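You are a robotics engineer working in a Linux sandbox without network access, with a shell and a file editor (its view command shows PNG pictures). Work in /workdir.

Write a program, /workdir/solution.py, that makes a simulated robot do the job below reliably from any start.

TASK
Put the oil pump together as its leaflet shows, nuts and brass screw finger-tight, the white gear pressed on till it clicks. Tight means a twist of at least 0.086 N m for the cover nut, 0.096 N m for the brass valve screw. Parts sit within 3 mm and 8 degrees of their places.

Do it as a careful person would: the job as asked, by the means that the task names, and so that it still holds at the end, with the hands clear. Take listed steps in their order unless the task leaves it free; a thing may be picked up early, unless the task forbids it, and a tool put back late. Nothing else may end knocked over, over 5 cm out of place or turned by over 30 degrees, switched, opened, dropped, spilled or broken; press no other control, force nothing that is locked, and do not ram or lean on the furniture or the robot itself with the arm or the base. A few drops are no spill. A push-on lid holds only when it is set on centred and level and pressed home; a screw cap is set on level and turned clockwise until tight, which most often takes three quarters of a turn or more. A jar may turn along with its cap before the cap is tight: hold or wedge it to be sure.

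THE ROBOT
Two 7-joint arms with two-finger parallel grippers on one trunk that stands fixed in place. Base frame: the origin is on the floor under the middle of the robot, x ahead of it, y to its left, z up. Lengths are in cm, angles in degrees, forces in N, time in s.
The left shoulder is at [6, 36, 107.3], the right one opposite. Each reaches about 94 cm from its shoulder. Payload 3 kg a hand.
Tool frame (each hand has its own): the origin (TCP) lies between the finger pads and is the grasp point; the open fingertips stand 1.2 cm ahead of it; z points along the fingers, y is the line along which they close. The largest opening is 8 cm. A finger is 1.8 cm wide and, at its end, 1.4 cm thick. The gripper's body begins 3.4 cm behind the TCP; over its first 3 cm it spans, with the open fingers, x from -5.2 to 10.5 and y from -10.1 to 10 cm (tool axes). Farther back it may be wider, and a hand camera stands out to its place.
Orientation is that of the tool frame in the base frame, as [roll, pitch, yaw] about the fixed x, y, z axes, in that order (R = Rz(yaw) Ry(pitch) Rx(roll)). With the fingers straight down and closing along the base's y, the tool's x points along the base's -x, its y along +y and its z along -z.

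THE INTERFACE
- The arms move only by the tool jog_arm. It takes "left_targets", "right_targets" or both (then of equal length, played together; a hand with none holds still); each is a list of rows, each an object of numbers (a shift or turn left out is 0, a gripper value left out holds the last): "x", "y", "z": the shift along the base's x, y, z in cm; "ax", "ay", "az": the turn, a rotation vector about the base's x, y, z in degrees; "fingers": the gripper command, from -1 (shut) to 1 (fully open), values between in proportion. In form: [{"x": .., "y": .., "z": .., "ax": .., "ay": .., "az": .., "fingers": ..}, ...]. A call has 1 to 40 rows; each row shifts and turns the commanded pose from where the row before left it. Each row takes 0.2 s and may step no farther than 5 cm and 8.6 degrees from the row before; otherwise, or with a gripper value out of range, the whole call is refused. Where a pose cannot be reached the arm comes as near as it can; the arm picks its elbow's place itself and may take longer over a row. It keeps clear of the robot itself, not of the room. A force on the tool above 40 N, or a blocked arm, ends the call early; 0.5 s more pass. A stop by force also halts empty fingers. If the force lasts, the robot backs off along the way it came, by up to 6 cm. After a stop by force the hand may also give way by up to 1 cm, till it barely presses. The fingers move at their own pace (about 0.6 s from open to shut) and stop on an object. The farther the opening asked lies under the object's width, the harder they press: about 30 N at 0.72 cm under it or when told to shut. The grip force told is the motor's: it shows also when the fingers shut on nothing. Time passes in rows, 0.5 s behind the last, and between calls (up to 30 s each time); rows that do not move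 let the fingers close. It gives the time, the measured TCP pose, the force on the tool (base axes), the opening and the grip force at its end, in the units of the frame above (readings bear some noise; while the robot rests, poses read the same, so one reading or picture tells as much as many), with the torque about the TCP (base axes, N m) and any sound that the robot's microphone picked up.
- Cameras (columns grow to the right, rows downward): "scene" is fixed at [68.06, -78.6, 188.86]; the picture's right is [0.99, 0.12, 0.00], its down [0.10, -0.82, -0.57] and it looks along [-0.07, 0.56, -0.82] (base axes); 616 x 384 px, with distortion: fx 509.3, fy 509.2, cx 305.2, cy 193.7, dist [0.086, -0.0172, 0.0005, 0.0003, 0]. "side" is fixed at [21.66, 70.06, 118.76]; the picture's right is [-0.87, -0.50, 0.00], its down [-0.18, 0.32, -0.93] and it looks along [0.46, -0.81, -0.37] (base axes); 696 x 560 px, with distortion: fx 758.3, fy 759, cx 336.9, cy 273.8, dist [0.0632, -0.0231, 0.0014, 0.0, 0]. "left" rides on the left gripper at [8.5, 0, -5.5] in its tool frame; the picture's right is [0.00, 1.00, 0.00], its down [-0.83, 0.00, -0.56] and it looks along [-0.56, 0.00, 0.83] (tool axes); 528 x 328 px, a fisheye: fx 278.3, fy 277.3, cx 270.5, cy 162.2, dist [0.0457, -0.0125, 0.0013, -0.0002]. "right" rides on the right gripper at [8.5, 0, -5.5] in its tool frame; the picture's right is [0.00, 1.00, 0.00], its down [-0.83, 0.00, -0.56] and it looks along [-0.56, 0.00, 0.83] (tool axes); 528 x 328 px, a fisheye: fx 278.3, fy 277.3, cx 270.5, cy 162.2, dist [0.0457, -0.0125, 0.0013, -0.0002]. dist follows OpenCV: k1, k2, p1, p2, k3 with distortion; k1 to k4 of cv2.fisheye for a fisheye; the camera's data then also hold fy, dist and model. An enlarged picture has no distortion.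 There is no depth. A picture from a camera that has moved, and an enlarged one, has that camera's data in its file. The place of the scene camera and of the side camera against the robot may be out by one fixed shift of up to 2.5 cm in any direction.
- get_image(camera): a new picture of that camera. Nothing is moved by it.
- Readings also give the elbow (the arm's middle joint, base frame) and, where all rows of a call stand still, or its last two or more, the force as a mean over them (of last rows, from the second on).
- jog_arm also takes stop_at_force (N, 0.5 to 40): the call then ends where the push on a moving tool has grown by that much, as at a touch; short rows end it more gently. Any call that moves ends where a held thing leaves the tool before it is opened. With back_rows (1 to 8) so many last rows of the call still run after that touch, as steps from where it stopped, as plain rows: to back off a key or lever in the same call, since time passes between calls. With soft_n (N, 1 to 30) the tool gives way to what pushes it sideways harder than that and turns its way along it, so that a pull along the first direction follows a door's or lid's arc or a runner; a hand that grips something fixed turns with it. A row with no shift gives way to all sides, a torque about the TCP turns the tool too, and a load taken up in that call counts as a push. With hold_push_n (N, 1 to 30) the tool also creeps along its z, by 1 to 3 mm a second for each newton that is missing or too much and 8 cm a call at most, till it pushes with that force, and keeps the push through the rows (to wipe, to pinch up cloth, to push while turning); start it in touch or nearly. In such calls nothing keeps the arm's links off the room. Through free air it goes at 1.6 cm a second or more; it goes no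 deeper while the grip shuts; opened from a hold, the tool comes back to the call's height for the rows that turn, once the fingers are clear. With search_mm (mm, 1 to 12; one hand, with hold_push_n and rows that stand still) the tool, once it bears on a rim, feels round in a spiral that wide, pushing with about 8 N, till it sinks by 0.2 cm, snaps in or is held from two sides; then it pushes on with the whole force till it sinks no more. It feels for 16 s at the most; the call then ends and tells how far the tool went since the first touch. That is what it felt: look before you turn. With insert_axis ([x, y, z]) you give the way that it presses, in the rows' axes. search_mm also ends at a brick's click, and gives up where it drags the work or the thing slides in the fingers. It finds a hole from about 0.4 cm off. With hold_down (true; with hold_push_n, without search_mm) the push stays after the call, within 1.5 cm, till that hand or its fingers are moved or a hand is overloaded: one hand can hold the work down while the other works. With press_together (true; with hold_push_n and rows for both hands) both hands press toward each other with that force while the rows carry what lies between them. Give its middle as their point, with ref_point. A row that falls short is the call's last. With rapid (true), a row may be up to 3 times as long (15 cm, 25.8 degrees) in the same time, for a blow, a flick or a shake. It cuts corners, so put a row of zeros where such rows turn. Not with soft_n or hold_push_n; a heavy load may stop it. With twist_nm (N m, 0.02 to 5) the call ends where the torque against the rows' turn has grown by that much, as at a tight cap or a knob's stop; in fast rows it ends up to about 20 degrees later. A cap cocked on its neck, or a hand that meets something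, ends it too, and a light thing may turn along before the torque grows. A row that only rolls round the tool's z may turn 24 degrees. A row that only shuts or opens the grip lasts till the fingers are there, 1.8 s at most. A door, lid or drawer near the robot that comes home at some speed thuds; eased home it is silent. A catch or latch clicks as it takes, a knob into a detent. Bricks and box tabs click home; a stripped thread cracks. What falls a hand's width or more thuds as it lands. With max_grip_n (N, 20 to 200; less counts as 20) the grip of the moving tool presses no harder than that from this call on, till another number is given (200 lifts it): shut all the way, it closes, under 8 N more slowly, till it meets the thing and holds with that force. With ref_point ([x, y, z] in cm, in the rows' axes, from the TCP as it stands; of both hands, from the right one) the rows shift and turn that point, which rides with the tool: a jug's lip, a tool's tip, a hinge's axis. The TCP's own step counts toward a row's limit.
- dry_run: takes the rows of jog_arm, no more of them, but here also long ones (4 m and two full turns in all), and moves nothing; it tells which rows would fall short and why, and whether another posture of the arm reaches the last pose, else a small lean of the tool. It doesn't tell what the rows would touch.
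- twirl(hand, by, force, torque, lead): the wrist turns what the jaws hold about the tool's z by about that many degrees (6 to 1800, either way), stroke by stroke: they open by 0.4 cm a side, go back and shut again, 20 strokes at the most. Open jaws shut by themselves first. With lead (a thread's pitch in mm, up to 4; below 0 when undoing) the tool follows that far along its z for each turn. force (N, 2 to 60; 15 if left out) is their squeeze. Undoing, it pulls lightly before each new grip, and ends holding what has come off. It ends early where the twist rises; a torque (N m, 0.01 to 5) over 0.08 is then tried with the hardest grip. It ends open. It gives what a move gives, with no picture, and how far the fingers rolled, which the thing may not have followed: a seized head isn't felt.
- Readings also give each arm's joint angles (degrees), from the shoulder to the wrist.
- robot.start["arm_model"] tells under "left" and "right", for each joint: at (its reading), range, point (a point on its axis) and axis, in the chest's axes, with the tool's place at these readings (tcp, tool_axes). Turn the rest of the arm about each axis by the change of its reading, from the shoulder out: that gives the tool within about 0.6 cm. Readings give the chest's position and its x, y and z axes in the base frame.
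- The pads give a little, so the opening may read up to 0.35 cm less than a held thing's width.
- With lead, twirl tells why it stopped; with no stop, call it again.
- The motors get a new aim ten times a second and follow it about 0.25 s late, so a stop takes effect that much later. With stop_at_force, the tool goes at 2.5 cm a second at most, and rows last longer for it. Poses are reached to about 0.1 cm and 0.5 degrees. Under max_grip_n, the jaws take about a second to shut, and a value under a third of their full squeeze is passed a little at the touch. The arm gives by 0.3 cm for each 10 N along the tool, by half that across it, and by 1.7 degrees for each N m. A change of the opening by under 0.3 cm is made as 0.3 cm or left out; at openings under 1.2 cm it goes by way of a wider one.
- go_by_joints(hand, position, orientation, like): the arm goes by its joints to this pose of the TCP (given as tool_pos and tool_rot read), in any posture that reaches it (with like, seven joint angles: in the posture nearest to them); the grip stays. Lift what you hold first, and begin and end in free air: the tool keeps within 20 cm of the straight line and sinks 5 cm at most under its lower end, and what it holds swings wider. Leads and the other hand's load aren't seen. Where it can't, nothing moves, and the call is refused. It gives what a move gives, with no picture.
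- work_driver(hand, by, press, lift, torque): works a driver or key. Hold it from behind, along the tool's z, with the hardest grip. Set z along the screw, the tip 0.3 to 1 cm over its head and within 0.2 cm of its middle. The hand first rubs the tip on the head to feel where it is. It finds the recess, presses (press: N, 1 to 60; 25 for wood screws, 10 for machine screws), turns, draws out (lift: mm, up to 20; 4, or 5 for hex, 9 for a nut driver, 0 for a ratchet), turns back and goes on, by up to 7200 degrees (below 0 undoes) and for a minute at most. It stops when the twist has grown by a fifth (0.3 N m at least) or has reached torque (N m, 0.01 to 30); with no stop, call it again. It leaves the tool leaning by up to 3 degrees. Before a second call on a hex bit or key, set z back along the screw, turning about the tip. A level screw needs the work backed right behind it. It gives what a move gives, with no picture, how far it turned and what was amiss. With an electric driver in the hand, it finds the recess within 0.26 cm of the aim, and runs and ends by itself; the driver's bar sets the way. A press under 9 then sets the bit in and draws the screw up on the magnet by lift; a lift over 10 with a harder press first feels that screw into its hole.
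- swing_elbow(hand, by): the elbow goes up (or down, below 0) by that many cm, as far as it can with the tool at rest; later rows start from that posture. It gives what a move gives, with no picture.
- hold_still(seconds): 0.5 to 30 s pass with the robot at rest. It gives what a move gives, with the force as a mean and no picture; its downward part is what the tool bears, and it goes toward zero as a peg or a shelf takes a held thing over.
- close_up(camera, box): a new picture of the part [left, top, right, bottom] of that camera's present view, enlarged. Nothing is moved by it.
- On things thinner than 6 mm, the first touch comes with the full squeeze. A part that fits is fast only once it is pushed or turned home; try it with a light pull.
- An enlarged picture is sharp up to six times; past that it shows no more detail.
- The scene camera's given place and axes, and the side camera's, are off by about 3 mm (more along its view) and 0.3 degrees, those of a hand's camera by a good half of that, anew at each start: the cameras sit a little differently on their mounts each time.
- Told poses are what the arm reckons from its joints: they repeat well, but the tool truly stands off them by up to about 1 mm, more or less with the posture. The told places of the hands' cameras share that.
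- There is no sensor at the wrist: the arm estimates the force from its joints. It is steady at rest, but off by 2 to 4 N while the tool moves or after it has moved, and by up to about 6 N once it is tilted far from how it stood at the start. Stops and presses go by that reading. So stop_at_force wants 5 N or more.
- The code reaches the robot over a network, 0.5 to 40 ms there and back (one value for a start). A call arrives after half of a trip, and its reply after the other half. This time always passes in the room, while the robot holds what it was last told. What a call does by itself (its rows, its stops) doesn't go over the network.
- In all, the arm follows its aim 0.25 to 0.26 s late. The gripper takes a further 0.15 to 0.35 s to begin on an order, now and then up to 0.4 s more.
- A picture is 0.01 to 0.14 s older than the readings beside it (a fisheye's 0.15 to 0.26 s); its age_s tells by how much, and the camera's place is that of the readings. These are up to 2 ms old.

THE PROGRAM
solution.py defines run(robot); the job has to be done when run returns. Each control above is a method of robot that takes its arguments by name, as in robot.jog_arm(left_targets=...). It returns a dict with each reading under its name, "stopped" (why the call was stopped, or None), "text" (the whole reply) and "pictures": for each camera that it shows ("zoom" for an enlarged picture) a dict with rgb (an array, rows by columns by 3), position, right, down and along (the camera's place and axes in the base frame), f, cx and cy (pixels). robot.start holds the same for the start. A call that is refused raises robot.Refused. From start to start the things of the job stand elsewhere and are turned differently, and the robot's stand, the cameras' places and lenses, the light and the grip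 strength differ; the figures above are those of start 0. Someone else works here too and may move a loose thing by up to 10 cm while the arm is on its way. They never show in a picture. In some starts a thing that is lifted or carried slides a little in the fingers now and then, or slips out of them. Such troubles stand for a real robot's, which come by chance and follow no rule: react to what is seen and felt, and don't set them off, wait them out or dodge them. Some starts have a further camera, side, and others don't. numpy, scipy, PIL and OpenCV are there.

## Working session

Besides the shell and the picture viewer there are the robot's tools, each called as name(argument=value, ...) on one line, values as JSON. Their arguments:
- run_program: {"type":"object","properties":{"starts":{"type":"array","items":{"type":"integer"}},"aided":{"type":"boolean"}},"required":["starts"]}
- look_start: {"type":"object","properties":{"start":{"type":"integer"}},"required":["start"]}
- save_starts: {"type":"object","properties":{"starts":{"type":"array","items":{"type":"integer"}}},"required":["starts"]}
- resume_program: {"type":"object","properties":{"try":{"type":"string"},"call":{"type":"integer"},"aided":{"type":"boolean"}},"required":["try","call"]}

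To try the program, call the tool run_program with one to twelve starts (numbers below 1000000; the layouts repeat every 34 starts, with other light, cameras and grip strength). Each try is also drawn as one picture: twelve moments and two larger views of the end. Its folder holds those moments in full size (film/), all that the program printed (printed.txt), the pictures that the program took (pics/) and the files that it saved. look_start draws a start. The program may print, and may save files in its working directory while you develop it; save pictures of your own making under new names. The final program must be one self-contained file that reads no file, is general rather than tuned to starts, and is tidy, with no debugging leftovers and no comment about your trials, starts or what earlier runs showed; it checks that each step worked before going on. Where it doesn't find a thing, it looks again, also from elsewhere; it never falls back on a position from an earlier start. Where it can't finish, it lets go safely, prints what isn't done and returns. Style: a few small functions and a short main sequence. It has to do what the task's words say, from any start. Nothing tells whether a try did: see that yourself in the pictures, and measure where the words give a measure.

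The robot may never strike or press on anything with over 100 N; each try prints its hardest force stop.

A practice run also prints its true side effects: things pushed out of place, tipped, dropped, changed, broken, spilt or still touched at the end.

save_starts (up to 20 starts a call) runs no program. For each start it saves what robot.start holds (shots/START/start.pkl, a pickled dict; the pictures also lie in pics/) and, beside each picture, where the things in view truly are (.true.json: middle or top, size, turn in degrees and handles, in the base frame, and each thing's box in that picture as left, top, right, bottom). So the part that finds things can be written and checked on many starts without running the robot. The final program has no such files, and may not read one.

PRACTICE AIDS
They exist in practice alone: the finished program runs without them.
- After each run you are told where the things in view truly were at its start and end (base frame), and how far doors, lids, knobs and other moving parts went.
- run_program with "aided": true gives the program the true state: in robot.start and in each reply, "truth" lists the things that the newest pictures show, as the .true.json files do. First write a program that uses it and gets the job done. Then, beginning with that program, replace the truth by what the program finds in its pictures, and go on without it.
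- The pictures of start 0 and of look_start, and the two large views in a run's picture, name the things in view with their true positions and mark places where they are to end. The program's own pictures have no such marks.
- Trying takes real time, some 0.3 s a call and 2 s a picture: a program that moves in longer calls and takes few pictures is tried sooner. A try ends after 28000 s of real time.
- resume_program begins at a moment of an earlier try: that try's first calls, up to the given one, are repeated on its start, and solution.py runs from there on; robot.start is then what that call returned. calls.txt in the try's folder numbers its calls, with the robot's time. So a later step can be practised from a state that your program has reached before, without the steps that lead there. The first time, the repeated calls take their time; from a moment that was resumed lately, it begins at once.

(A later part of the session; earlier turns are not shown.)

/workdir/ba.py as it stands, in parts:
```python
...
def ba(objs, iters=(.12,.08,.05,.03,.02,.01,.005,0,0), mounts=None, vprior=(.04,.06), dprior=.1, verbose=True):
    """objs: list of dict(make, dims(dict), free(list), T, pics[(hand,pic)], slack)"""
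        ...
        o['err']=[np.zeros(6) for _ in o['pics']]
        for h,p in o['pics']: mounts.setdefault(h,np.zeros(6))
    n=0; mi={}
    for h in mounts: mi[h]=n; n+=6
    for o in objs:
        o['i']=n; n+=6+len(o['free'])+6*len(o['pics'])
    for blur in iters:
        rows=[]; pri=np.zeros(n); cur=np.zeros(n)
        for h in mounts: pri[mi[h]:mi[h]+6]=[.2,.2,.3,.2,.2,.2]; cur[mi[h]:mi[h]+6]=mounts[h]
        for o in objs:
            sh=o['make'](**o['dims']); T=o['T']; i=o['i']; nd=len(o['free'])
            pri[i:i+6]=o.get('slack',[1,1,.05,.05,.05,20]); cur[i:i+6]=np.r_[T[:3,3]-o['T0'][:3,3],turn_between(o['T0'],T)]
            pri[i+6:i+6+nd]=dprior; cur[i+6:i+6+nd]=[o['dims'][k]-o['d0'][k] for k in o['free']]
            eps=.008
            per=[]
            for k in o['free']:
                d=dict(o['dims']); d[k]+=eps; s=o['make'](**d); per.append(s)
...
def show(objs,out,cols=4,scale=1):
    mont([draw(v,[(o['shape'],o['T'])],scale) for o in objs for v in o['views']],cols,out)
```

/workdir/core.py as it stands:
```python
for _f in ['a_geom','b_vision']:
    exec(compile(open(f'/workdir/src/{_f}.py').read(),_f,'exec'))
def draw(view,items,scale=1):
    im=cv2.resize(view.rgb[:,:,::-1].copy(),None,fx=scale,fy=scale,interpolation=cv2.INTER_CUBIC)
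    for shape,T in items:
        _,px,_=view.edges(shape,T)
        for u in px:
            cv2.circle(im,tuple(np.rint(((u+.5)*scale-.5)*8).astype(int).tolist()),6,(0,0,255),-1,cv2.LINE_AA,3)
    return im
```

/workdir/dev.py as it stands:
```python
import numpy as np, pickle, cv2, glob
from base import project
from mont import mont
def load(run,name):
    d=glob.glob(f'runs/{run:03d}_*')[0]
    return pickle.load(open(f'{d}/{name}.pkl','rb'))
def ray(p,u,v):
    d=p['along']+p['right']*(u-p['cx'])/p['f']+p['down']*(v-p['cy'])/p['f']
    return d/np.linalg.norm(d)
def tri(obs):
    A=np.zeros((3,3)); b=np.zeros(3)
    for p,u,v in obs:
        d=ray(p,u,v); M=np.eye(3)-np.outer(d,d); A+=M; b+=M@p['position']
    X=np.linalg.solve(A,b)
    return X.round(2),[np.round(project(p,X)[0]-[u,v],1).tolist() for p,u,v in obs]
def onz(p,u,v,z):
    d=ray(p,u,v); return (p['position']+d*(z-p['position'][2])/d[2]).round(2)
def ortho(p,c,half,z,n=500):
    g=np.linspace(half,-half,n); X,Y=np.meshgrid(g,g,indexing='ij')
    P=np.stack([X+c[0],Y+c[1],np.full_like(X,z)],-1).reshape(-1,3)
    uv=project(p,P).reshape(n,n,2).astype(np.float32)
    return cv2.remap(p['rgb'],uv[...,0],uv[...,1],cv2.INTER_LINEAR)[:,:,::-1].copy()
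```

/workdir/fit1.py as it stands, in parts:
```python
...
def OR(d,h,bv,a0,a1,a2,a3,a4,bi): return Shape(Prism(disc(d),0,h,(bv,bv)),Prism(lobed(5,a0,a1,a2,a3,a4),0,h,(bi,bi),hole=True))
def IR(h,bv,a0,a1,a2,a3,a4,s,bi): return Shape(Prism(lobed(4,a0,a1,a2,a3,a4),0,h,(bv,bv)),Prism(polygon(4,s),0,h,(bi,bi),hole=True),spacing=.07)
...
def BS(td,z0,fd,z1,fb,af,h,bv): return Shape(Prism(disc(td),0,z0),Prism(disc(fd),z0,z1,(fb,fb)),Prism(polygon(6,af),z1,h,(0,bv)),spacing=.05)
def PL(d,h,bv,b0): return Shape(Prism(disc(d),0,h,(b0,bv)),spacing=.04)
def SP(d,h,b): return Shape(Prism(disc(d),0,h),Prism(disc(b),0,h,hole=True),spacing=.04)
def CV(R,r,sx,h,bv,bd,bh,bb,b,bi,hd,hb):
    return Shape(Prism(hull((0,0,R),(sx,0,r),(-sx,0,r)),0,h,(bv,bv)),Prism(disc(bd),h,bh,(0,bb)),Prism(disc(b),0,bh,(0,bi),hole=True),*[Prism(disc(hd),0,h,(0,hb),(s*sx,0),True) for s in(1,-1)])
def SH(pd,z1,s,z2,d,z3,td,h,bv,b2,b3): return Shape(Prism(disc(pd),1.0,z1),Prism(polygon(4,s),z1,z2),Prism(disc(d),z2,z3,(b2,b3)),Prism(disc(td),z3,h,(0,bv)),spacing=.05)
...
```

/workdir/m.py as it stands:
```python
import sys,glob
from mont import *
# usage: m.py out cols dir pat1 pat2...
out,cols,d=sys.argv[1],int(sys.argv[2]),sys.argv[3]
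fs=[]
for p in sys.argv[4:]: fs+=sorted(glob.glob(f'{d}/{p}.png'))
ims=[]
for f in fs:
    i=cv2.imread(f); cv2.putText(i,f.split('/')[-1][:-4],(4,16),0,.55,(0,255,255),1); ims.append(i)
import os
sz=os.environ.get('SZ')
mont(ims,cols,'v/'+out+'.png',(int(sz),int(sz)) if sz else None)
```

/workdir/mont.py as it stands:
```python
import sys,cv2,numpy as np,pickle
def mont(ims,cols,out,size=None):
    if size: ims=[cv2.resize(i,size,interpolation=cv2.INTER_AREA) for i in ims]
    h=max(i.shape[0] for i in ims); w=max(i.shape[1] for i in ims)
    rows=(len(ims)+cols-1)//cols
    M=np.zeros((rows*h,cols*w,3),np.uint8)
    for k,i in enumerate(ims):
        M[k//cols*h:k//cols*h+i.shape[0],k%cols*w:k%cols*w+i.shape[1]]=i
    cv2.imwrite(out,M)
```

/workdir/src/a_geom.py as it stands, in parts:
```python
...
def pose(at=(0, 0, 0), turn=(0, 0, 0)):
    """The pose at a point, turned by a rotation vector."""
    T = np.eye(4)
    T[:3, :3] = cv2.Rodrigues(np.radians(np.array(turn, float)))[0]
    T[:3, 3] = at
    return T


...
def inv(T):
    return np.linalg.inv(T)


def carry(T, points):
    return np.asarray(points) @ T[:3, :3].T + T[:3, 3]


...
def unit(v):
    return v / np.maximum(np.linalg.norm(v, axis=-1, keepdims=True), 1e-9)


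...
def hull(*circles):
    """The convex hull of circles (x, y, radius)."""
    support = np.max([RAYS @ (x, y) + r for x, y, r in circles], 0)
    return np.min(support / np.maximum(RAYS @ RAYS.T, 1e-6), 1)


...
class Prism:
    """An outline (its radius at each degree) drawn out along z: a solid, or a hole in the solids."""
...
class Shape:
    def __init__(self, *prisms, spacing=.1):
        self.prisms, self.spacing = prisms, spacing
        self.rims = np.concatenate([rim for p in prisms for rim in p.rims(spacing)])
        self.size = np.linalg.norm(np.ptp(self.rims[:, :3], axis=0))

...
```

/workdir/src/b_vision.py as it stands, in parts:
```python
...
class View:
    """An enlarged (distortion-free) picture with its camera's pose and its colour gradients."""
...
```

View /workdir/runs/006_start0/film.png

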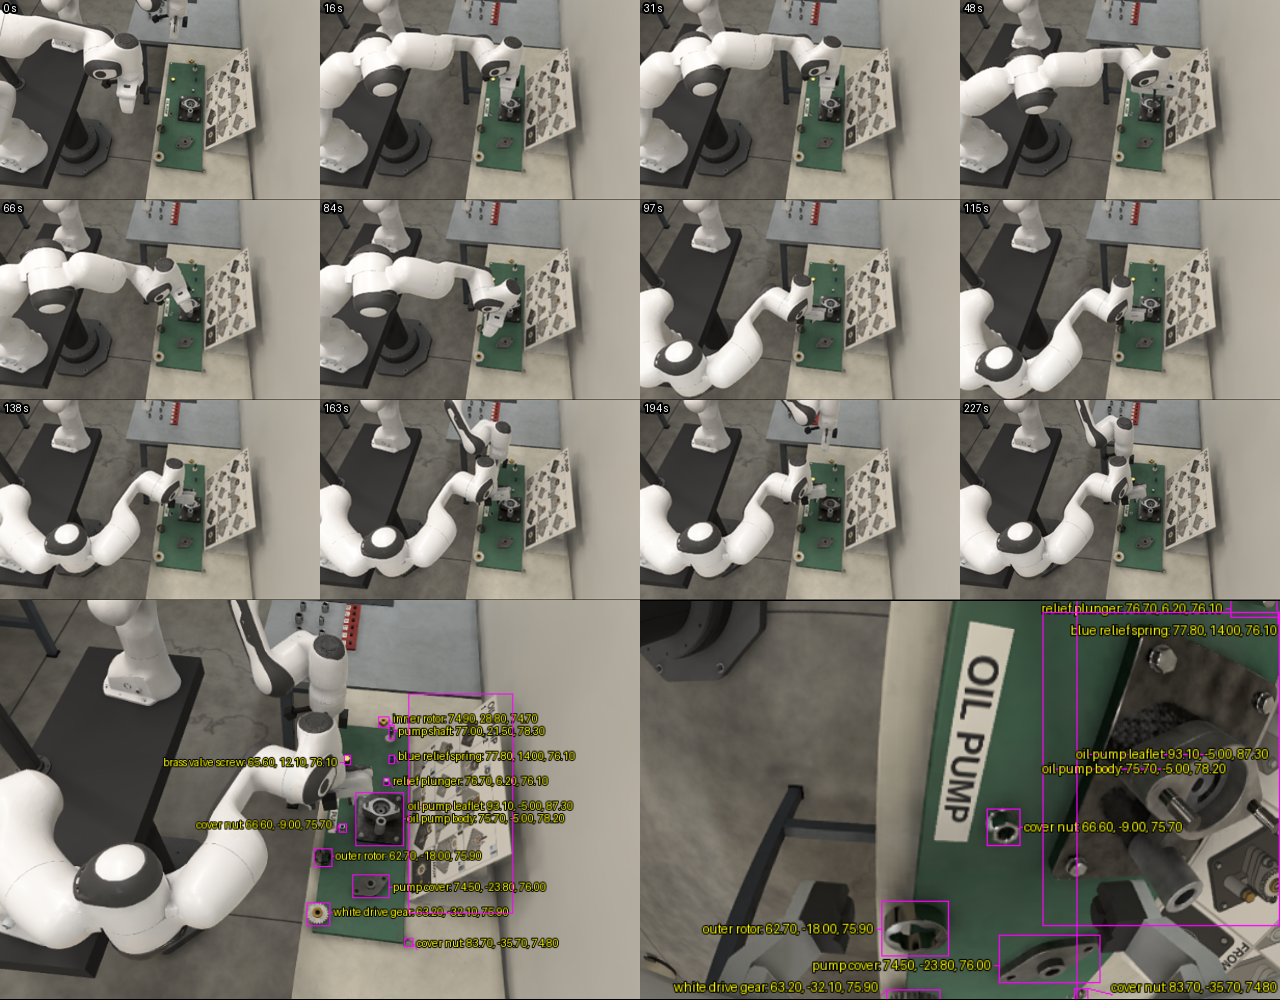

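```bash
cd /workdir; cat > fit2.py <<'E'
from fit1 import *
import pickle
bev=('bv','pb','vbv','vo','bi','fb','b0','bb','hb','b2','b3','px','py')
def O2(name,make,dims,at,yaw,pics,fix=(),**k):
    return dict(name=name,make=make,dims=dims,T=pose(at,(0,0,yaw)),pics=[(h,load(r,n)) for h,r,ns in pics for n in ns],free=[d for d in dims if d not in fix+bev],**k)
B=dict(R=2.8,ex=.257,r=1.,sx=3.6,zt=3.76,zm=2.28,bv=.06,pd=4.27,zp=2.33,pb=.06,hd=.82,sd=.76,zs=5.85,vy=-5.0,vd=2.4,vb=1.28,vz=5.6,vbv=.11,px=11.2,py=14.6,pc=-.79,pz=.96,vo=.08)
R=lambda p,l:[p+'_%d'%i for i in l]
objs=[O2('body',body,B,[75.7,-4.2,75.2],0,[('right',6,R('rb',range(12))),('left',4,['body_2','body_3','body_4','body_5'])]),
 O2('ir',IR,dict(h=1.4,bv=.04,a0=1.2,a1=.22,a2=0,a3=0,a4=0,s=.85,bi=.04),[74.9,28.8,74],-81,[('left',6,R('ir',range(5)))],('a3','a4')),
 O2('bs',BS,dict(td=1.2,z0=.65,fd=2.0,z1=.85,fb=.04,af=1.9,h=1.87,bv=.08),[65.6,12.1,75.2],-55-30,[('left',6,R('bs',[0,1,4])),('left',4,R('bs',[0,2]))]),
 O2('pl',PL,dict(d=1.2,h=1.8,bv=.1,b0=.1),[76.7,6.2,75.2],0,[('left',6,R('pl',range(3)))]),
 O2('sp',SP,dict(d=1.2,h=1.8,b=.9),[77.8,14,75.2],0,[('left',6,R('sp',range(3)))]),
 O2('or',OR,dict(d=4.2,h=1.4,bv=.04,a0=1.53,a1=.22,a2=0,a3=0,a4=0,bi=.04),[62.7,-18,75.2],-109,[('right',6,R('or',range(4))),('right',4,R('or0',[0,2]))],('a3','a4')),
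 O2('g',G,dict(root=2.15,tip=2.5,w0=.52,w1=.2,h=.9,hd=2.3,hh=1.4,bv=.04,b=1.02,bi=.04),[63.2,-32.1,75.2],-116,[('right',4,R('g0',range(3)))]),
 O2('n',N,dict(fd=1.7,fh=.24,fb=.04,af=1.3,h=1.1,bv=.06,b=.84,bi=.06),[66.6,-9,75.2],40-30,[('right',4,R('n0',range(3))),('right',6,['n_2'])]),
 O2('cv',CV,dict(R=2.75,r=1.,sx=3.6,h=.8,bv=.06,bd=2.4,bh=1.65,bb=.05,b=1.26,bi=.05,hd=.87,hb=.05),[74.5,-23.8,75.2],33,[('right',5,R('cv',range(5)))]),
 O2('sh',SH,dict(pd=.78,z1=1.5,s=.78,z2=2.95,d=1.2,z3=4.9,td=1.0,h=6.2,bv=.1,b2=.05,b3=.05),[77.2,21.55,75.2],0,[('left',4,['sh_1','sh_2','sh_3','shb_0','shb_1','sht_0','sht_1','sht_2'])],slack=[1,1,.05,5,5,5]),
]
objs[-1]['T']=pose([77,21.5,75.2],(-1.5,6,0))
if __name__=='__main__':
    m=ba(objs,iters=(.2,.15,.1,.07,.05,.03,.02,.01,0),dprior=.02,vprior=(.04,.04),verbose=False)
    for o in objs: o['free']=[d for d in o['dims'] if d not in('px','py','a3','a4')]
    m=ba(objs,iters=(.03,.02,.015,.01,0,0,0),dprior=.01,mounts=m,vprior=(.04,.04))
    show(objs[1:3],'v/a.png',5); show([objs[5],objs[7]],'v/b.png',5); show([objs[3],objs[4],objs[6]],'v/c.png',5)
    pickle.dump(m,open('mounts0.pkl','wb'))
    for e in objs[0]['err']: print(e.round(3))
E
export OMP_NUM_THREADS=1; time python3 fit2.py | sed 's/np.float64//g'
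```

```text
right [-0.13   0.039  0.028  0.131 -0.103  0.111] [0.014 0.014 0.017 0.019 0.028 0.032]
left [ 0.13   0.091 -0.142 -0.224  0.148 -0.308] [0.016 0.016 0.02  0.027 0.032 0.034]
body [75.76 -4.18 75.52] -0.1 0.1 agree [(0.75), (0.73), (0.79), (0.75), (0.78), (0.75), (0.71), (0.7), (0.73), (0.75), (0.77), (0.75), (0.72), (0.73), (0.76), (0.72)]
     R=2.795(1), ex=0.256(1), r=0.997(1), sx=3.592(2), zt=3.740(3), zm=2.274(4), bv=0.059(1), pd=4.291(2), zp=2.319(4), pb=0.051(1), hd=0.802(4), sd=0.758(2), zs=5.831(4), vy=-4.989(2), vd=2.400(2), vb=1.277(3), vz=5.541(4), vbv=0.102(2), px=11.200, py=14.600, pc=-0.790(3), pz=0.944(4), vo=0.055(2)
     err [0.102 0.047 0.165 0.083 0.054 0.051]
ir [74.95 28.83 74.05] -81.0 0.1 agree [(0.69), (0.71), (0.79), (0.81), (0.77)]
     h=1.415(3), bv=0.041(1), a0=1.201(2), a1=0.218(1), a2=-0.000(1), a3=0.000, a4=0.000, s=0.893(3), bi=0.043(2)
     err [0.046 0.022 0.032 0.018 0.02  0.008]
bs [65.63 12.16 75.32] -85.3 0.0 agree [(0.76), (0.76), (0.69), (0.41), (0.71)]
     td=1.248(5), z0=0.691(3), fd=2.081(2), z1=0.827(4), fb=0.002(1), af=1.900(2), h=1.845(4), bv=0.087(1)
     err [0.067 0.045 0.065 0.025 0.025 0.012]
pl [76.77  6.27 75.22] 6.2 0.0 agree [(0.75), (0.71), (0.78)]
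     d=1.224(3), h=1.805(7), bv=0.102(1), b0=0.097(7)
     err [0.025 0.023 0.018 0.012 0.006 0.004]
sp [77.92 14.05 75.21] 15.5 0.0 agree [(0.55), (0.57), (0.43)]
     d=1.194(4), h=1.685(5), b=0.930(4)
     err [0.016 0.01  0.01  0.006 0.009 0.007]
or [ 62.77 -17.97  75.25] -108.7 0.2 agree [(0.83), (0.81), (0.79), (0.8), (0.88), (0.69)]
     d=4.189(4), h=1.370(3), bv=0.042(1), a0=1.516(2), a1=0.216(1), a2=-0.007(1), a3=0.000, a4=0.000, bi=0.042(1)
     err [0.015 0.075 0.029 0.165 0.019 0.02 ]
g [ 63.33 -32.08  75.23] -116.3 0.1 agree [(0.82), (0.75), (0.75)]
     root=2.150(4), tip=2.511(3), w0=0.577(6), w1=0.233(5), h=0.847(4), hd=2.301(3), hh=1.377(4), bv=0.038(2), b=1.062(4), bi=0.043(3)
     err [0.009 0.036 0.033 0.037 0.008 0.015]
n [66.62 -8.92 75.22] 9.7 0.1 agree [(0.71), (0.71), (0.74), (0.73)]
     fd=1.697(4), fh=0.235(3), fb=0.043(1), af=1.295(3), h=1.130(3), bv=0.058(1), b=0.859(2), bi=0.060(1)
     err [0.052 0.052 0.059 0.009 0.015 0.009]
cv [ 74.59 -23.74  75.21] 32.4 0.1 agree [(0.72), (0.72), (0.78), (0.76), (0.82)]
     R=2.694(3), r=0.987(2), sx=3.596(4), h=0.902(3), bv=0.066(2), bd=2.402(4), bh=1.678(4), bb=0.005(3), b=1.294(4), bi=0.017(4), hd=0.884(4), hb=0.064(3)
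     err [0.053 0.081 0.049 0.087 0.02  0.036]
sh [76.98 21.5  75.23] 2.0 7.0 agree [(0.69), (0.63), (0.65), (0.61), (0.66), (0.71), (0.67), (0.72)]
     pd=0.770(3), z1=1.521(3), s=0.750(2), z2=2.930(2), d=1.187(1), z3=4.852(4), td=0.999(1), h=6.257(5), bv=0.102(1), b2=0.007(2), b3=0.079(1)
     err [0.088 0.056 0.058 0.017 0.051 0.038]
right [-0.128  0.06  -0.009  0.122 -0.111  0.097] [0.014 0.014 0.016 0.019 0.028 0.031]
left [ 0.127  0.091 -0.189 -0.257  0.15  -0.32 ] [0.016 0.016 0.017 0.026 0.032 0.034]
[-0.006 -0.008  0.022  0.006  0.008  0.011]
[ 0.033 -0.022 -0.011 -0.026 -0.016  0.036]
[ 0.014  0.021  0.05  -0.083  0.031  0.006]
[-0.002  0.013 -0.005 -0.004  0.014 -0.003]
[ 0.001 -0.022  0.044 -0.016 -0.022 -0.051]
[-0.004 -0.012 -0.004 -0.001 -0.01  -0.003]
[-0.003  0.015 -0.026  0.012  0.009 -0.031]
[ 0.018 -0.006 -0.048 -0.01   0.024  0.022]
[-0.004 -0.015 -0.015 -0.006 -0.022 -0.033]
[ 0.017 -0.047  0.027 -0.032  0.007  0.006]
[ 0.018 -0.001  0.027  0.026 -0.006 -0.002]
[-0.003 -0.011  0.022 -0.004 -0.006  0.023]
[ 0.029  0.036  0.04   0.002 -0.052  0.009]
[-0.102  0.011 -0.165 -0.029 -0.032  0.03 ]
[-0.006 -0.01   0.04  -0.019  0.026 -0.016]
[ 0.048  0.034  0.021 -0.051  0.054 -0.051]
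real	1m50.026s
user	1m47.787s
sys	0m1.975s
```

```bash
cd /workdir; cat > fit3.py <<'E'
from ba import *
import pickle
for s in range(0,34,4):
    d=pickle.load(open(f'shots/{s}/start.pkl','rb'))
    for h in ['left','right']:
        p=d['pictures'][h]; T=np.eye(4); T[:3,:3]=Rotation.from_euler('xyz',d[h+'_tool_rot'],degrees=True).as_matrix(); T[:3,3]=d[h+'_tool_pos']
        C=inv(T)@View(p).camera
        print(s,h,C[:3,3].round(2),C[:3,2].round(3),C[:3,0].round(3),p['f'],p['cx'],p['cy'],p['rgb'].shape,p['age_s'])
E
python3 fit3.py; python3 m.py a 4 runs/006_start0 'fleft*' 'fright*'
```

```text
0 left [ 8.46  0.02 -5.52] [-0.562 -0.002  0.827] [-0.003  1.     0.001] 278.3 270.5 162.2 (328, 528, 3) 0.179
0 right [ 8.47  0.05 -5.54] [-0.561 -0.002  0.827] [-0.002  1.     0.001] 278.3 270.5 162.2 (328, 528, 3) 0.253
4 left [ 8.5   0.02 -5.53] [-0.561  0.     0.828] [-0.  1. -0.] 278.3 270.5 162.2 (328, 528, 3) 0.235
4 right [ 8.5   0.06 -5.56] [-0.561 -0.     0.828] [0.001 1.    0.001] 278.3 270.5 162.2 (328, 528, 3) 0.156
8 left [ 8.49  0.04 -5.52] [-0.562 -0.     0.827] [0.001 1.    0.001] 278.3 270.5 162.2 (328, 528, 3) 0.164
8 right [ 8.52  0.08 -5.53] [-0.562 -0.     0.827] [0.001 1.    0.001] 278.3 270.5 162.2 (328, 528, 3) 0.177
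12 left [ 8.43  0.02 -5.52] [-0.562 -0.001  0.827] [-0.001  1.     0.001] 278.3 270.5 162.2 (328, 528, 3) 0.192
12 right [ 8.46  0.04 -5.51] [-0.563 -0.001  0.827] [0.    1.    0.001] 278.3 270.5 162.2 (328, 528, 3) 0.198
16 left [ 8.52  0.   -5.53] [-0.563  0.     0.827] [-0.001  1.    -0.001] 278.3 270.5 162.2 (328, 528, 3) 0.199
16 right [ 8.59 -0.02 -5.53] [-0.563  0.001  0.827] [-0.     1.    -0.001] 278.3 270.5 162.2 (328, 528, 3) 0.198
20 left [ 8.57 -0.03 -5.53] [-0.563 -0.001  0.826] [-0.001  1.     0.   ] 278.3 270.5 162.2 (328, 528, 3) 0.178
20 right [ 8.57  0.   -5.53] [-0.563 -0.     0.827] [-0.001  1.    -0.001] 278.3 270.5 162.2 (328, 528, 3) 0.183
24 left [ 8.5   0.05 -5.52] [-0.562  0.001  0.827] [ 0.002  1.    -0.   ] 278.3 270.5 162.2 (328, 528, 3) 0.187
24 right [ 8.52  0.1  -5.52] [-0.562  0.001  0.827] [ 0.001  1.    -0.001] 278.3 270.5 162.2 (328, 528, 3) 0.224
28 left [ 8.58  0.03 -5.52] [-0.562  0.001  0.827] [ 0.  1. -0.] 278.3 270.5 162.2 (328, 528, 3) 0.231
28 right [ 8.56  0.01 -5.55] [-0.562  0.     0.827] [0.001 1.    0.   ] 278.3 270.5 162.2 (328, 528, 3) 0.213
32 left [ 8.53 -0.08 -5.53] [-0.562 -0.001  0.827] [-0.001  1.     0.   ] 278.3 270.5 162.2 (328, 528, 3) 0.231
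32 right [ 8.5  -0.06 -5.53] [-0.562 -0.001  0.827] [-0.002  1.     0.   ] 278.3 270.5 162.2 (328, 528, 3) 0.192
```

View /workdir/v/a.png

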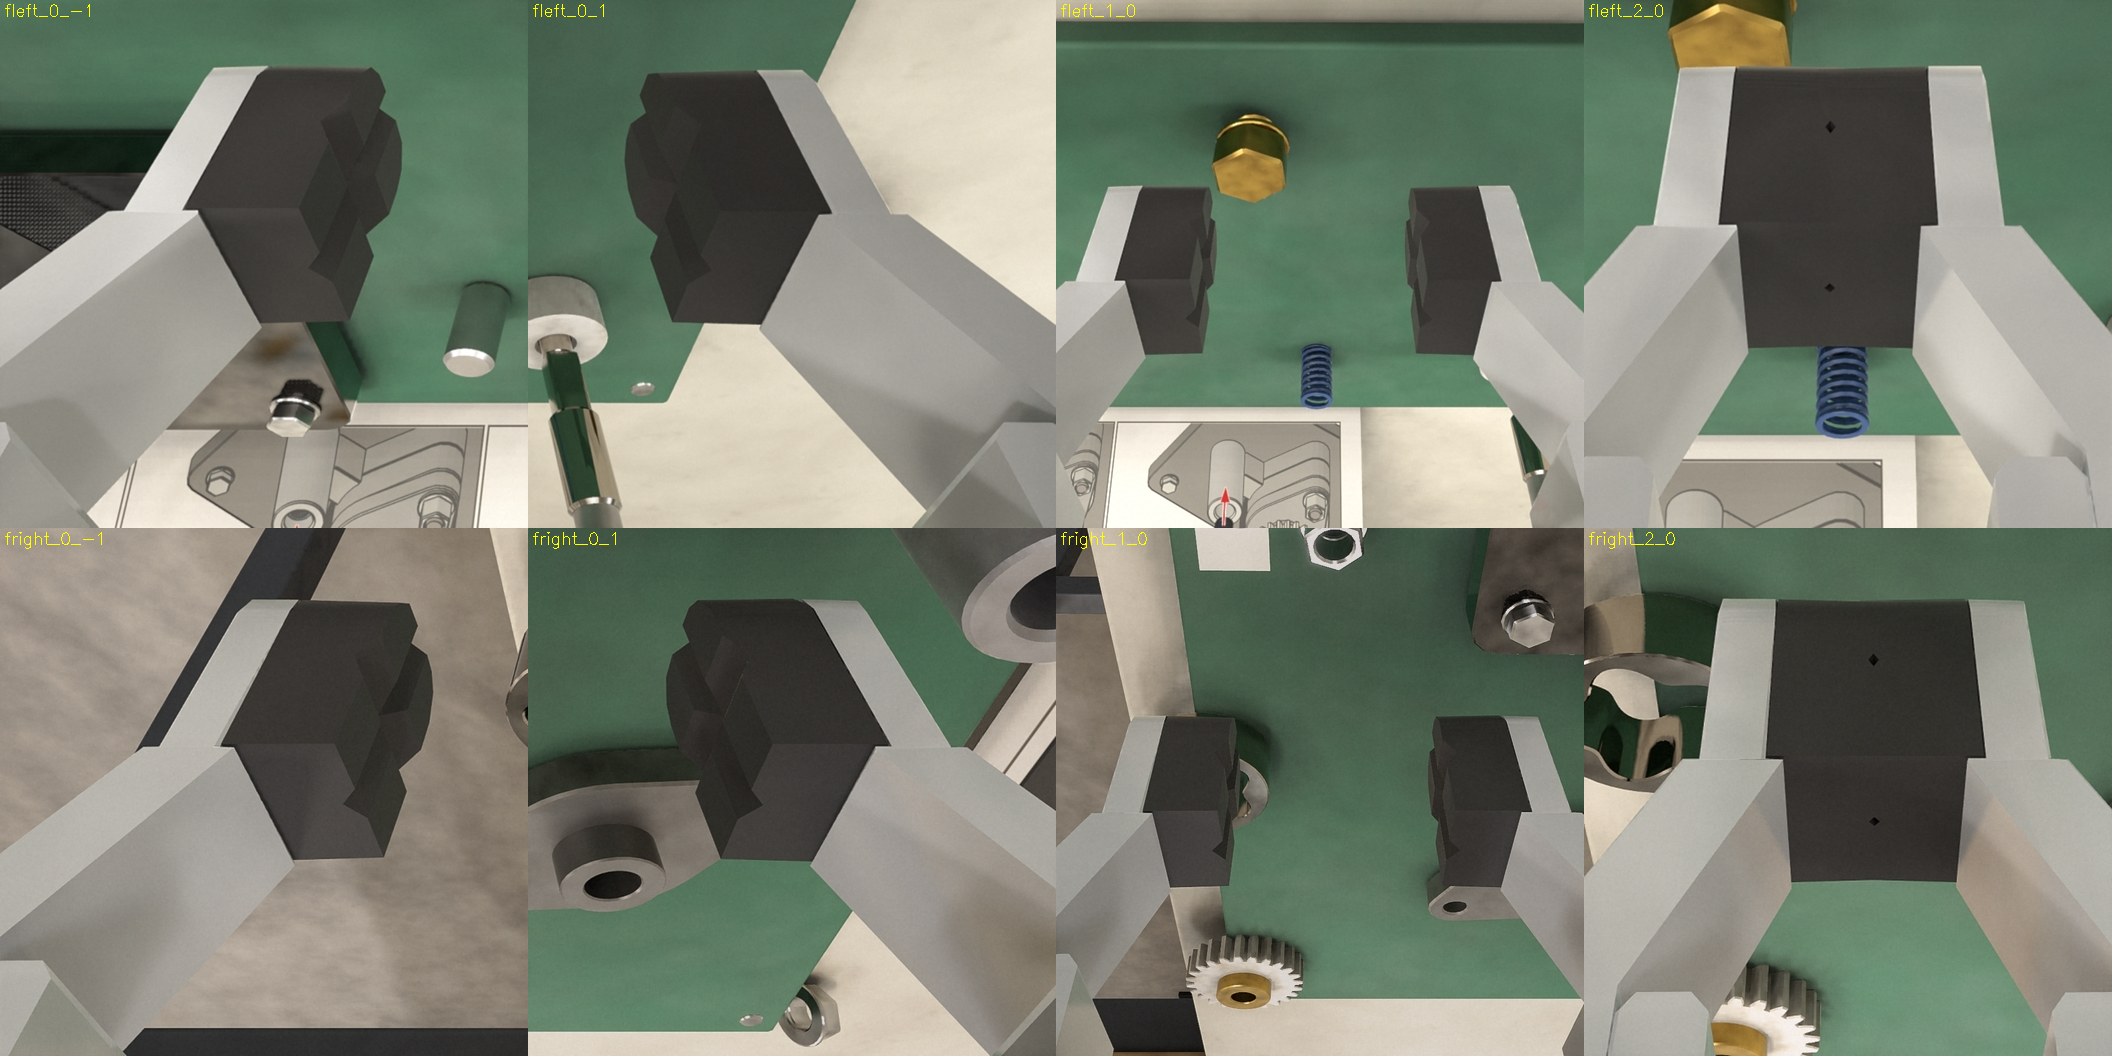

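```bash
cd /workdir; cat > fit3.py <<'E'
from ba import *
import pickle
for h in ['left','right']:
  for n in ['0_-1','0_1','1_0','2_0']:
    p=load(6,f'f{h}_{n}'); t=p['tool']; T=np.eye(4); T[:3,:3]=t[1]; T[:3,3]=t[0]
    C=inv(T)@View(p).camera
    print(h,C[:3,3].round(3),C[:3,2].round(4),C[:3,0].round(4),t[0],t[2], 'world diff',(View(p).eye-carry(T,[8.5,0,-5.5])).round(3))
for s in range(0,34,2):
    d=pickle.load(open(f'shots/{s}/start.pkl','rb'))
    o=[]
    for h in ['left','right']:
        p=d['pictures'][h]; T=np.eye(4); T[:3,:3]=Rotation.from_euler('xyz',d[h+'_tool_rot'],degrees=True).as_matrix(); T[:3,3]=d[h+'_tool_pos']
        o.append((View(p).eye-carry(T,[8.5,0,-5.5])).round(2))
    print(s,o,d['chest position'])
E
python3 fit3.py
```

```text
left [ 8.50e+00  4.00e-03 -5.52e+00] [-0.5626 -0.0023  0.8268] [-0.0018  1.      0.0015] [59.99 13.89 83.96] 8.0 world diff [-0.     0.004  0.02 ]
left [ 8.50e+00  4.00e-03 -5.52e+00] [-0.5626 -0.0023  0.8268] [-0.0019  1.      0.0015] [59.99 13.89 83.96] 8.0 world diff [-0.     0.004  0.02 ]
left [ 8.50e+00  4.00e-03 -5.53e+00] [-0.5626 -0.0023  0.8268] [-0.0019  1.      0.0015] [59.99 13.89 83.95] 3.01 world diff [-0.     0.004  0.03 ]
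left [ 8.50e+00  4.00e-03 -5.53e+00] [-0.5626 -0.0023  0.8268] [-0.0018  1.      0.0015] [59.99 13.9  83.95] 0.0 world diff [-0.     0.004  0.03 ]
right [ 8.524  0.038 -5.519] [-0.5626 -0.0009  0.8268] [-1.8e-03  1.0e+00 -1.0e-04] [66.51 -8.43 83.48] 8.0 world diff [0.038 0.024 0.019]
right [ 8.524  0.038 -5.519] [-0.5626 -0.0009  0.8268] [-1.8e-03  1.0e+00 -1.0e-04] [66.51 -8.43 83.48] 8.0 world diff [0.038 0.024 0.019]
right [ 8.524  0.038 -5.519] [-0.5626 -0.0009  0.8268] [-1.9e-03  1.0e+00 -1.0e-04] [66.51 -8.43 83.48] 2.97 world diff [0.038 0.024 0.019]
right [ 8.524  0.038 -5.519] [-0.5626 -0.0009  0.8268] [-1.8e-03  1.0e+00 -1.0e-04] [66.51 -8.43 83.48] 0.0 world diff [0.038 0.024 0.019]
0 [array([0.04, 0.02, 0.02]), array([0.03, 0.05, 0.04])] [0.0, 0.01, 107.29]
2 [array([-0.01, -0.04,  0.05]), array([ 0.04, -0.05,  0.05])] [-0.0, 0.0, 107.3]
4 [array([-0.  ,  0.02,  0.03]), array([0.  , 0.06, 0.06])] [-0.02, -0.0, 107.28]
6 [array([-0.  ,  0.06,  0.02]), array([-0.02,  0.05,  0.04])] [-0.01, -0.0, 107.29]
8 [array([0.01, 0.04, 0.02]), array([-0.02,  0.08,  0.03])] [-0.01, -0.01, 107.3]
10 [array([-0.04,  0.08,  0.08]), array([-0.01,  0.1 ,  0.06])] [0.01, -0.0, 107.3]
12 [array([0.07, 0.02, 0.02]), array([0.04, 0.04, 0.01])] [0.01, -0.01, 107.29]
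14 [array([0.  , 0.02, 0.02]), array([-0.05,  0.05,  0.05])] [0.01, -0.01, 107.3]
16 [array([-0.02,  0.  ,  0.03]), array([-0.09, -0.02,  0.03])] [-0.01, 0.02, 107.3]
18 [array([ 0.03, -0.07,  0.01]), array([ 0.07, -0.04,  0.05])] [0.02, 0.0, 107.29]
20 [array([-0.07, -0.03,  0.03]), array([-0.07,  0.  ,  0.03])] [0.0, -0.01, 107.3]
22 [array([-0.03, -0.06,  0.04]), array([-0.02, -0.05,  0.01])] [0.01, 0.0, 107.31]
24 [array([0.  , 0.05, 0.02]), array([-0.02,  0.1 ,  0.02])] [0.01, -0.0, 107.31]
26 [array([-0.03,  0.05,  0.02]), array([-0.09,  0.05,  0.04])] [0.01, -0.0, 107.3]
28 [array([-0.08,  0.03,  0.02]), array([-0.06,  0.01,  0.05])] [0.01, 0.0, 107.29]
30 [array([ 0.  , -0.06,  0.03]), array([-0.02, -0.07,  0.07])] [0.0, -0.0, 107.3]
32 [array([-0.03, -0.08,  0.03]), array([ 0.  , -0.06,  0.03])] [0.0, 0.0, 107.3]
```

```bash
cd /workdir; cat > fit4.py <<'E'
from ba import *
import pickle
m=pickle.load(open('mounts0.pkl','rb'))
ACROSS=pose(turn=(-90,0,0))
def mk(w):
    def F(hw,zb,zt,c,t0,t1,t2):
        o=hull((hw,zb,.02),(-hw,zb,.02),(hw-c+.02,-zt+c,c),(-hw+c-.02,-zt+c,c))
        return Shape(*[Prism(o,*sorted((s*(w/2+a),s*(w/2+b)))) for s in (1,-1) for a,b in((t0,t1),(t1,t2))],spacing=.05)
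    return F
objs=[]
for h in ['left','right']:
    for ns in (['0_-1','0_1'],['1_0'],['2_0']):
        ps=[load(6,f'f{h}_{n}') for n in ns]; t=ps[0]['tool']; T=np.eye(4); T[:3,:3]=t[1]; T[:3,3]=t[0]
        objs.append(dict(name=h+ns[0],make=mk(t[2]),dims=dict(hw=.86,zb=.85,zt=1.15,c=.4,t0=0.05,t1=.9,t2=1.4),T=T@ACROSS,pics=[(h,p) for p in ps],slack=[.01]*3+[.01]*3))
import ba as B
for o in objs:
    for k,(h,p) in enumerate(o['pics']):
        C=View(p).camera@pose(m[h][:3],m[h][3:]); q=dict(p,right=C[:3,0],down=C[:3,1],along=C[:3,2],position=C[:3,3]); o['pics'][k]=(h+o['name'],q)
    o['pics']=[(h,p) for h,p in o['pics']]
mm=ba(objs,iters=(.1,.07,.05,.03,.02,.01,0,0),vprior=(.001,.001),dprior=.05)
show(objs,'v/a.png')
E
export OMP_NUM_THREADS=1; time python3 fit4.py | sed 's/np.float64//g'
```

```text
left0_-1 [59.99 13.89 83.96] -179.9 89.8 agree [(0.52), (0.55)]
     hw=0.955(5), zb=0.565(7), zt=1.174(12), c=0.624(16), t0=0.068(19), t1=0.939(24), t2=1.421(26)
     err [0. 0. 0. 0. 0. 0.]
left1_0 [59.99 13.89 83.95] -179.9 89.8 agree [(0.58)]
     hw=0.854(14), zb=0.585(23), zt=0.905(30), c=0.469(33), t0=0.017(16), t1=0.969(26), t2=1.466(31)
     err [0. 0. 0. 0. 0. 0.]
left2_0 [59.99 13.9  83.95] -179.9 89.8 agree [(0.33)]
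     hw=0.839(10), zb=0.808(34), zt=1.089(39), c=0.429(46), t0=0.012(3), t1=0.881(11), t2=1.402(17)
     err [0. 0. 0. 0. 0. 0.]
right0_-1 [66.51 -8.43 83.48] 90.2 89.6 agree [(0.38), (0.4)]
     hw=0.843(4), zb=0.922(9), zt=1.173(13), c=0.434(14), t0=-0.029(18), t1=0.918(22), t2=1.401(25)
     err [0. 0. 0. 0. 0. 0.]
right1_0 [66.51 -8.43 83.48] 90.2 89.6 agree [(0.59)]
     hw=0.878(8), zb=0.554(22), zt=0.932(28), c=0.464(33), t0=0.012(13), t1=0.963(22), t2=1.452(26)
     err [0. 0. 0. 0. 0. 0.]
right2_0 [66.51 -8.43 83.48] 90.2 89.6 agree [(0.3)]
     hw=0.869(20), zb=0.846(37), zt=1.150(40), c=0.382(44), t0=0.066(3), t1=0.860(13), t2=1.364(20)
     err [0. 0. 0. 0. 0. 0.]
leftleft0_-1 [ 0.01  -0.039 -0.119  0.074  0.026  0.193] [0.022 0.03  0.046 0.123 0.084 0.037]
leftleft1_0 [ 0.004  0.076 -0.295 -0.054  0.092  0.274] [0.025 0.055 0.099 0.188 0.122 0.072]
leftleft2_0 [ 0.016 -0.131 -0.56   0.003 -0.036  0.06 ] [0.025 0.063 0.108 0.193 0.119 0.095]
rightright0_-1 [-0.08   0.085  0.025  0.034  0.16  -0.138] [0.021 0.031 0.042 0.145 0.085 0.035]
rightright1_0 [-0.042  0.154 -0.325 -0.042 -0.028 -0.088] [0.025 0.049 0.08  0.185 0.118 0.072]
rightright2_0 [-0.074 -0.029 -0.308  0.007  0.101 -0.173] [0.023 0.07  0.145 0.193 0.111 0.097]
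real	0m3.483s
user	0m3.371s
sys	0m0.114s
```

View /workdir/v/a.png

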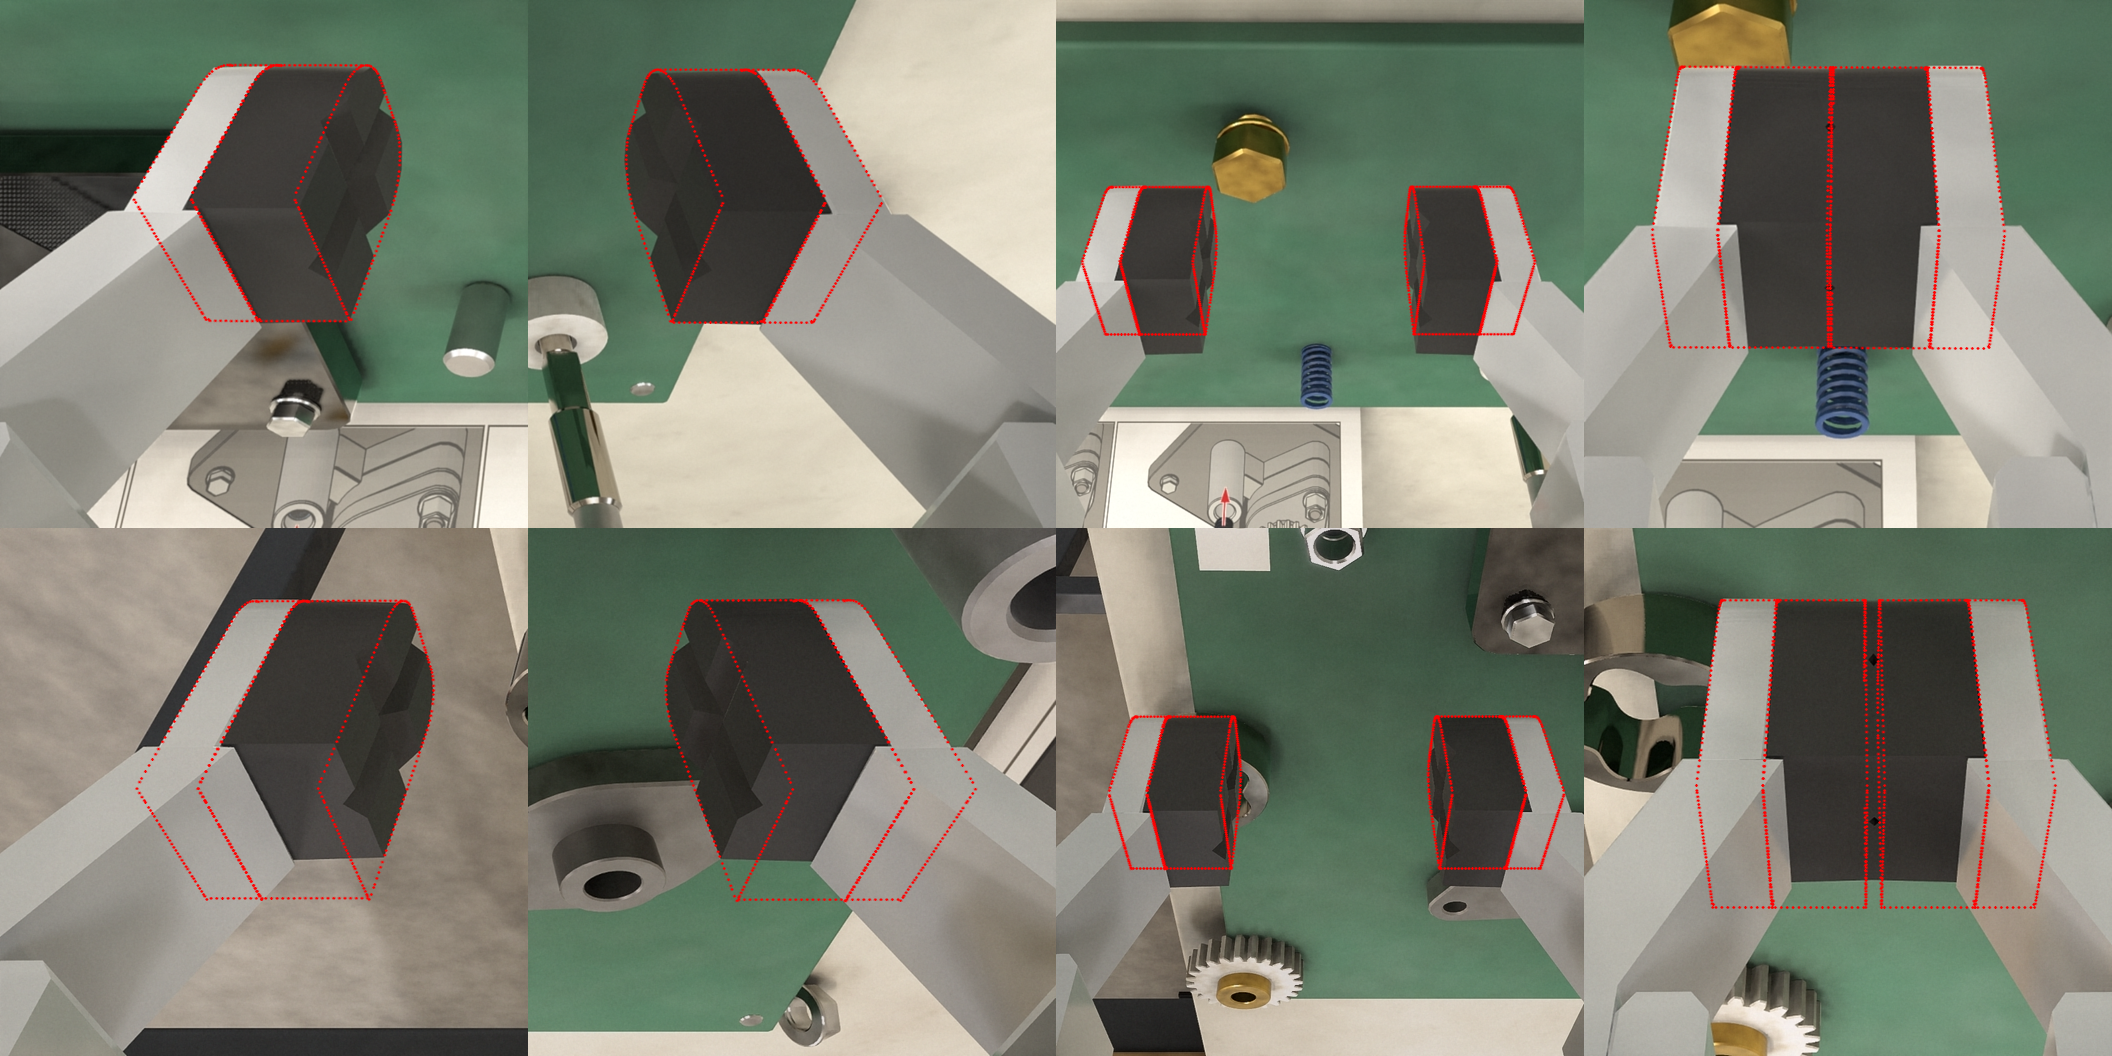

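```bash
cd /workdir; python3 - <<'E'
s=open('src/a_geom.py').read()
s=s.replace('''    def __init__(self, *prisms, spacing=.1):
        self.prisms, self.spacing = prisms, spacing
        self.rims = np.concatenate([rim for p in prisms for rim in p.rims(spacing)])
''','''    """Solid prisms less the holes that follow them, and further edges given as lines (from, to)."""

    def __init__(self, *prisms, spacing=.1, lines=()):
        self.prisms, self.spacing = prisms, spacing
        rims = [rim for p in prisms for rim in p.rims(spacing)]
        for a, b in np.array(lines, float):
            count = int(np.linalg.norm(b - a) / spacing) + 1
            rims.append(np.c_[np.linspace(a, b, count), np.tile(unit(b - a), (count, 1))])
        self.rims = np.concatenate(rims)
''')
open('src/a_geom.py','w').write(s)
E
cat > fit4.py <<'E'
from ba import *
import pickle
m=pickle.load(open('mounts0.pkl','rb'))
def F(az,by,bx,cy,cz,dz,ey,ex):
    L=[((.66,.15,az),(.66,1.3,az)),((bx,by,-.5),(bx,by,.65)),((-.8,cy,cz),(.8,cy,cz)),((-.87,.1,dz),(-.87,.7,dz)),((ex,ey,-.5),(ex,ey,.65))]
    return Shape(lines=[(np.array(l)+[0,4,0])*[1,s,1] for l in L for s in(1,-1)],spacing=.03)
def intool(h,n,mount):
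    p=load(6,f'f{h}_{n}'); t=p['tool']; T=np.eye(4); T[:3,:3]=t[1]; T[:3,3]=t[0]
    C=inv(T)@View(p).camera@pose(mount[:3],mount[3:])
    return dict(p,right=C[:3,0],down=C[:3,1],along=C[:3,2],position=C[:3,3])
import ba as B
objs=[]
for h in ['left','right']:
    objs.append(dict(name=h,make=F,dims=dict(az=1.13,by=.93,bx=.87,cy=.8,cz=-.58,dz=-.58,ey=1.4,ex=.87),free=['az','by','cy','dz','ey'],T=np.eye(4),pics=[(h,intool(h,n,m[h])) for n in ['0_-1','0_1']],slack=[.001]*6))
src=open('ba.py').read().replace('[.2,.2,.3,.2,.2,.2]','[.03,.001,.001,.001,.001,.05]'); exec(src)
mm=ba(objs,iters=(.1,.07,.05,.03,.02,.01,0,0),vprior=(.001,.001),dprior=.1)
show(objs,'v/a.png')
E
export OMP_NUM_THREADS=1; time python3 fit4.py | sed 's/np.float64//g'
```

```text
left [-0. -0. -0.] -0.0 0.0 agree [(0.81), (0.8)]
     az=1.041(4), by=0.937(3), bx=0.870, cy=0.882(3), cz=-0.580, dz=-0.638(3), ey=1.419(3), ex=0.870
     err [0. 0. 0. 0. 0. 0.]
right [0. 0. 0.] 0.0 0.0 agree [(0.81), (0.84)]
     az=1.207(4), by=0.966(3), bx=0.870, cy=0.778(2), cz=-0.580, dz=-0.504(3), ey=1.455(3), ex=0.870
     err [0. 0. 0. 0. 0. 0.]
left [ 0.014 -0.     0.     0.     0.     0.181] [0.002 0.001 0.001 0.001 0.001 0.02 ]
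right [-0.042  0.    -0.    -0.    -0.    -0.043] [0.002 0.001 0.001 0.001 0.001 0.019]
real	0m0.871s
user	0m0.789s
sys	0m0.084s
```

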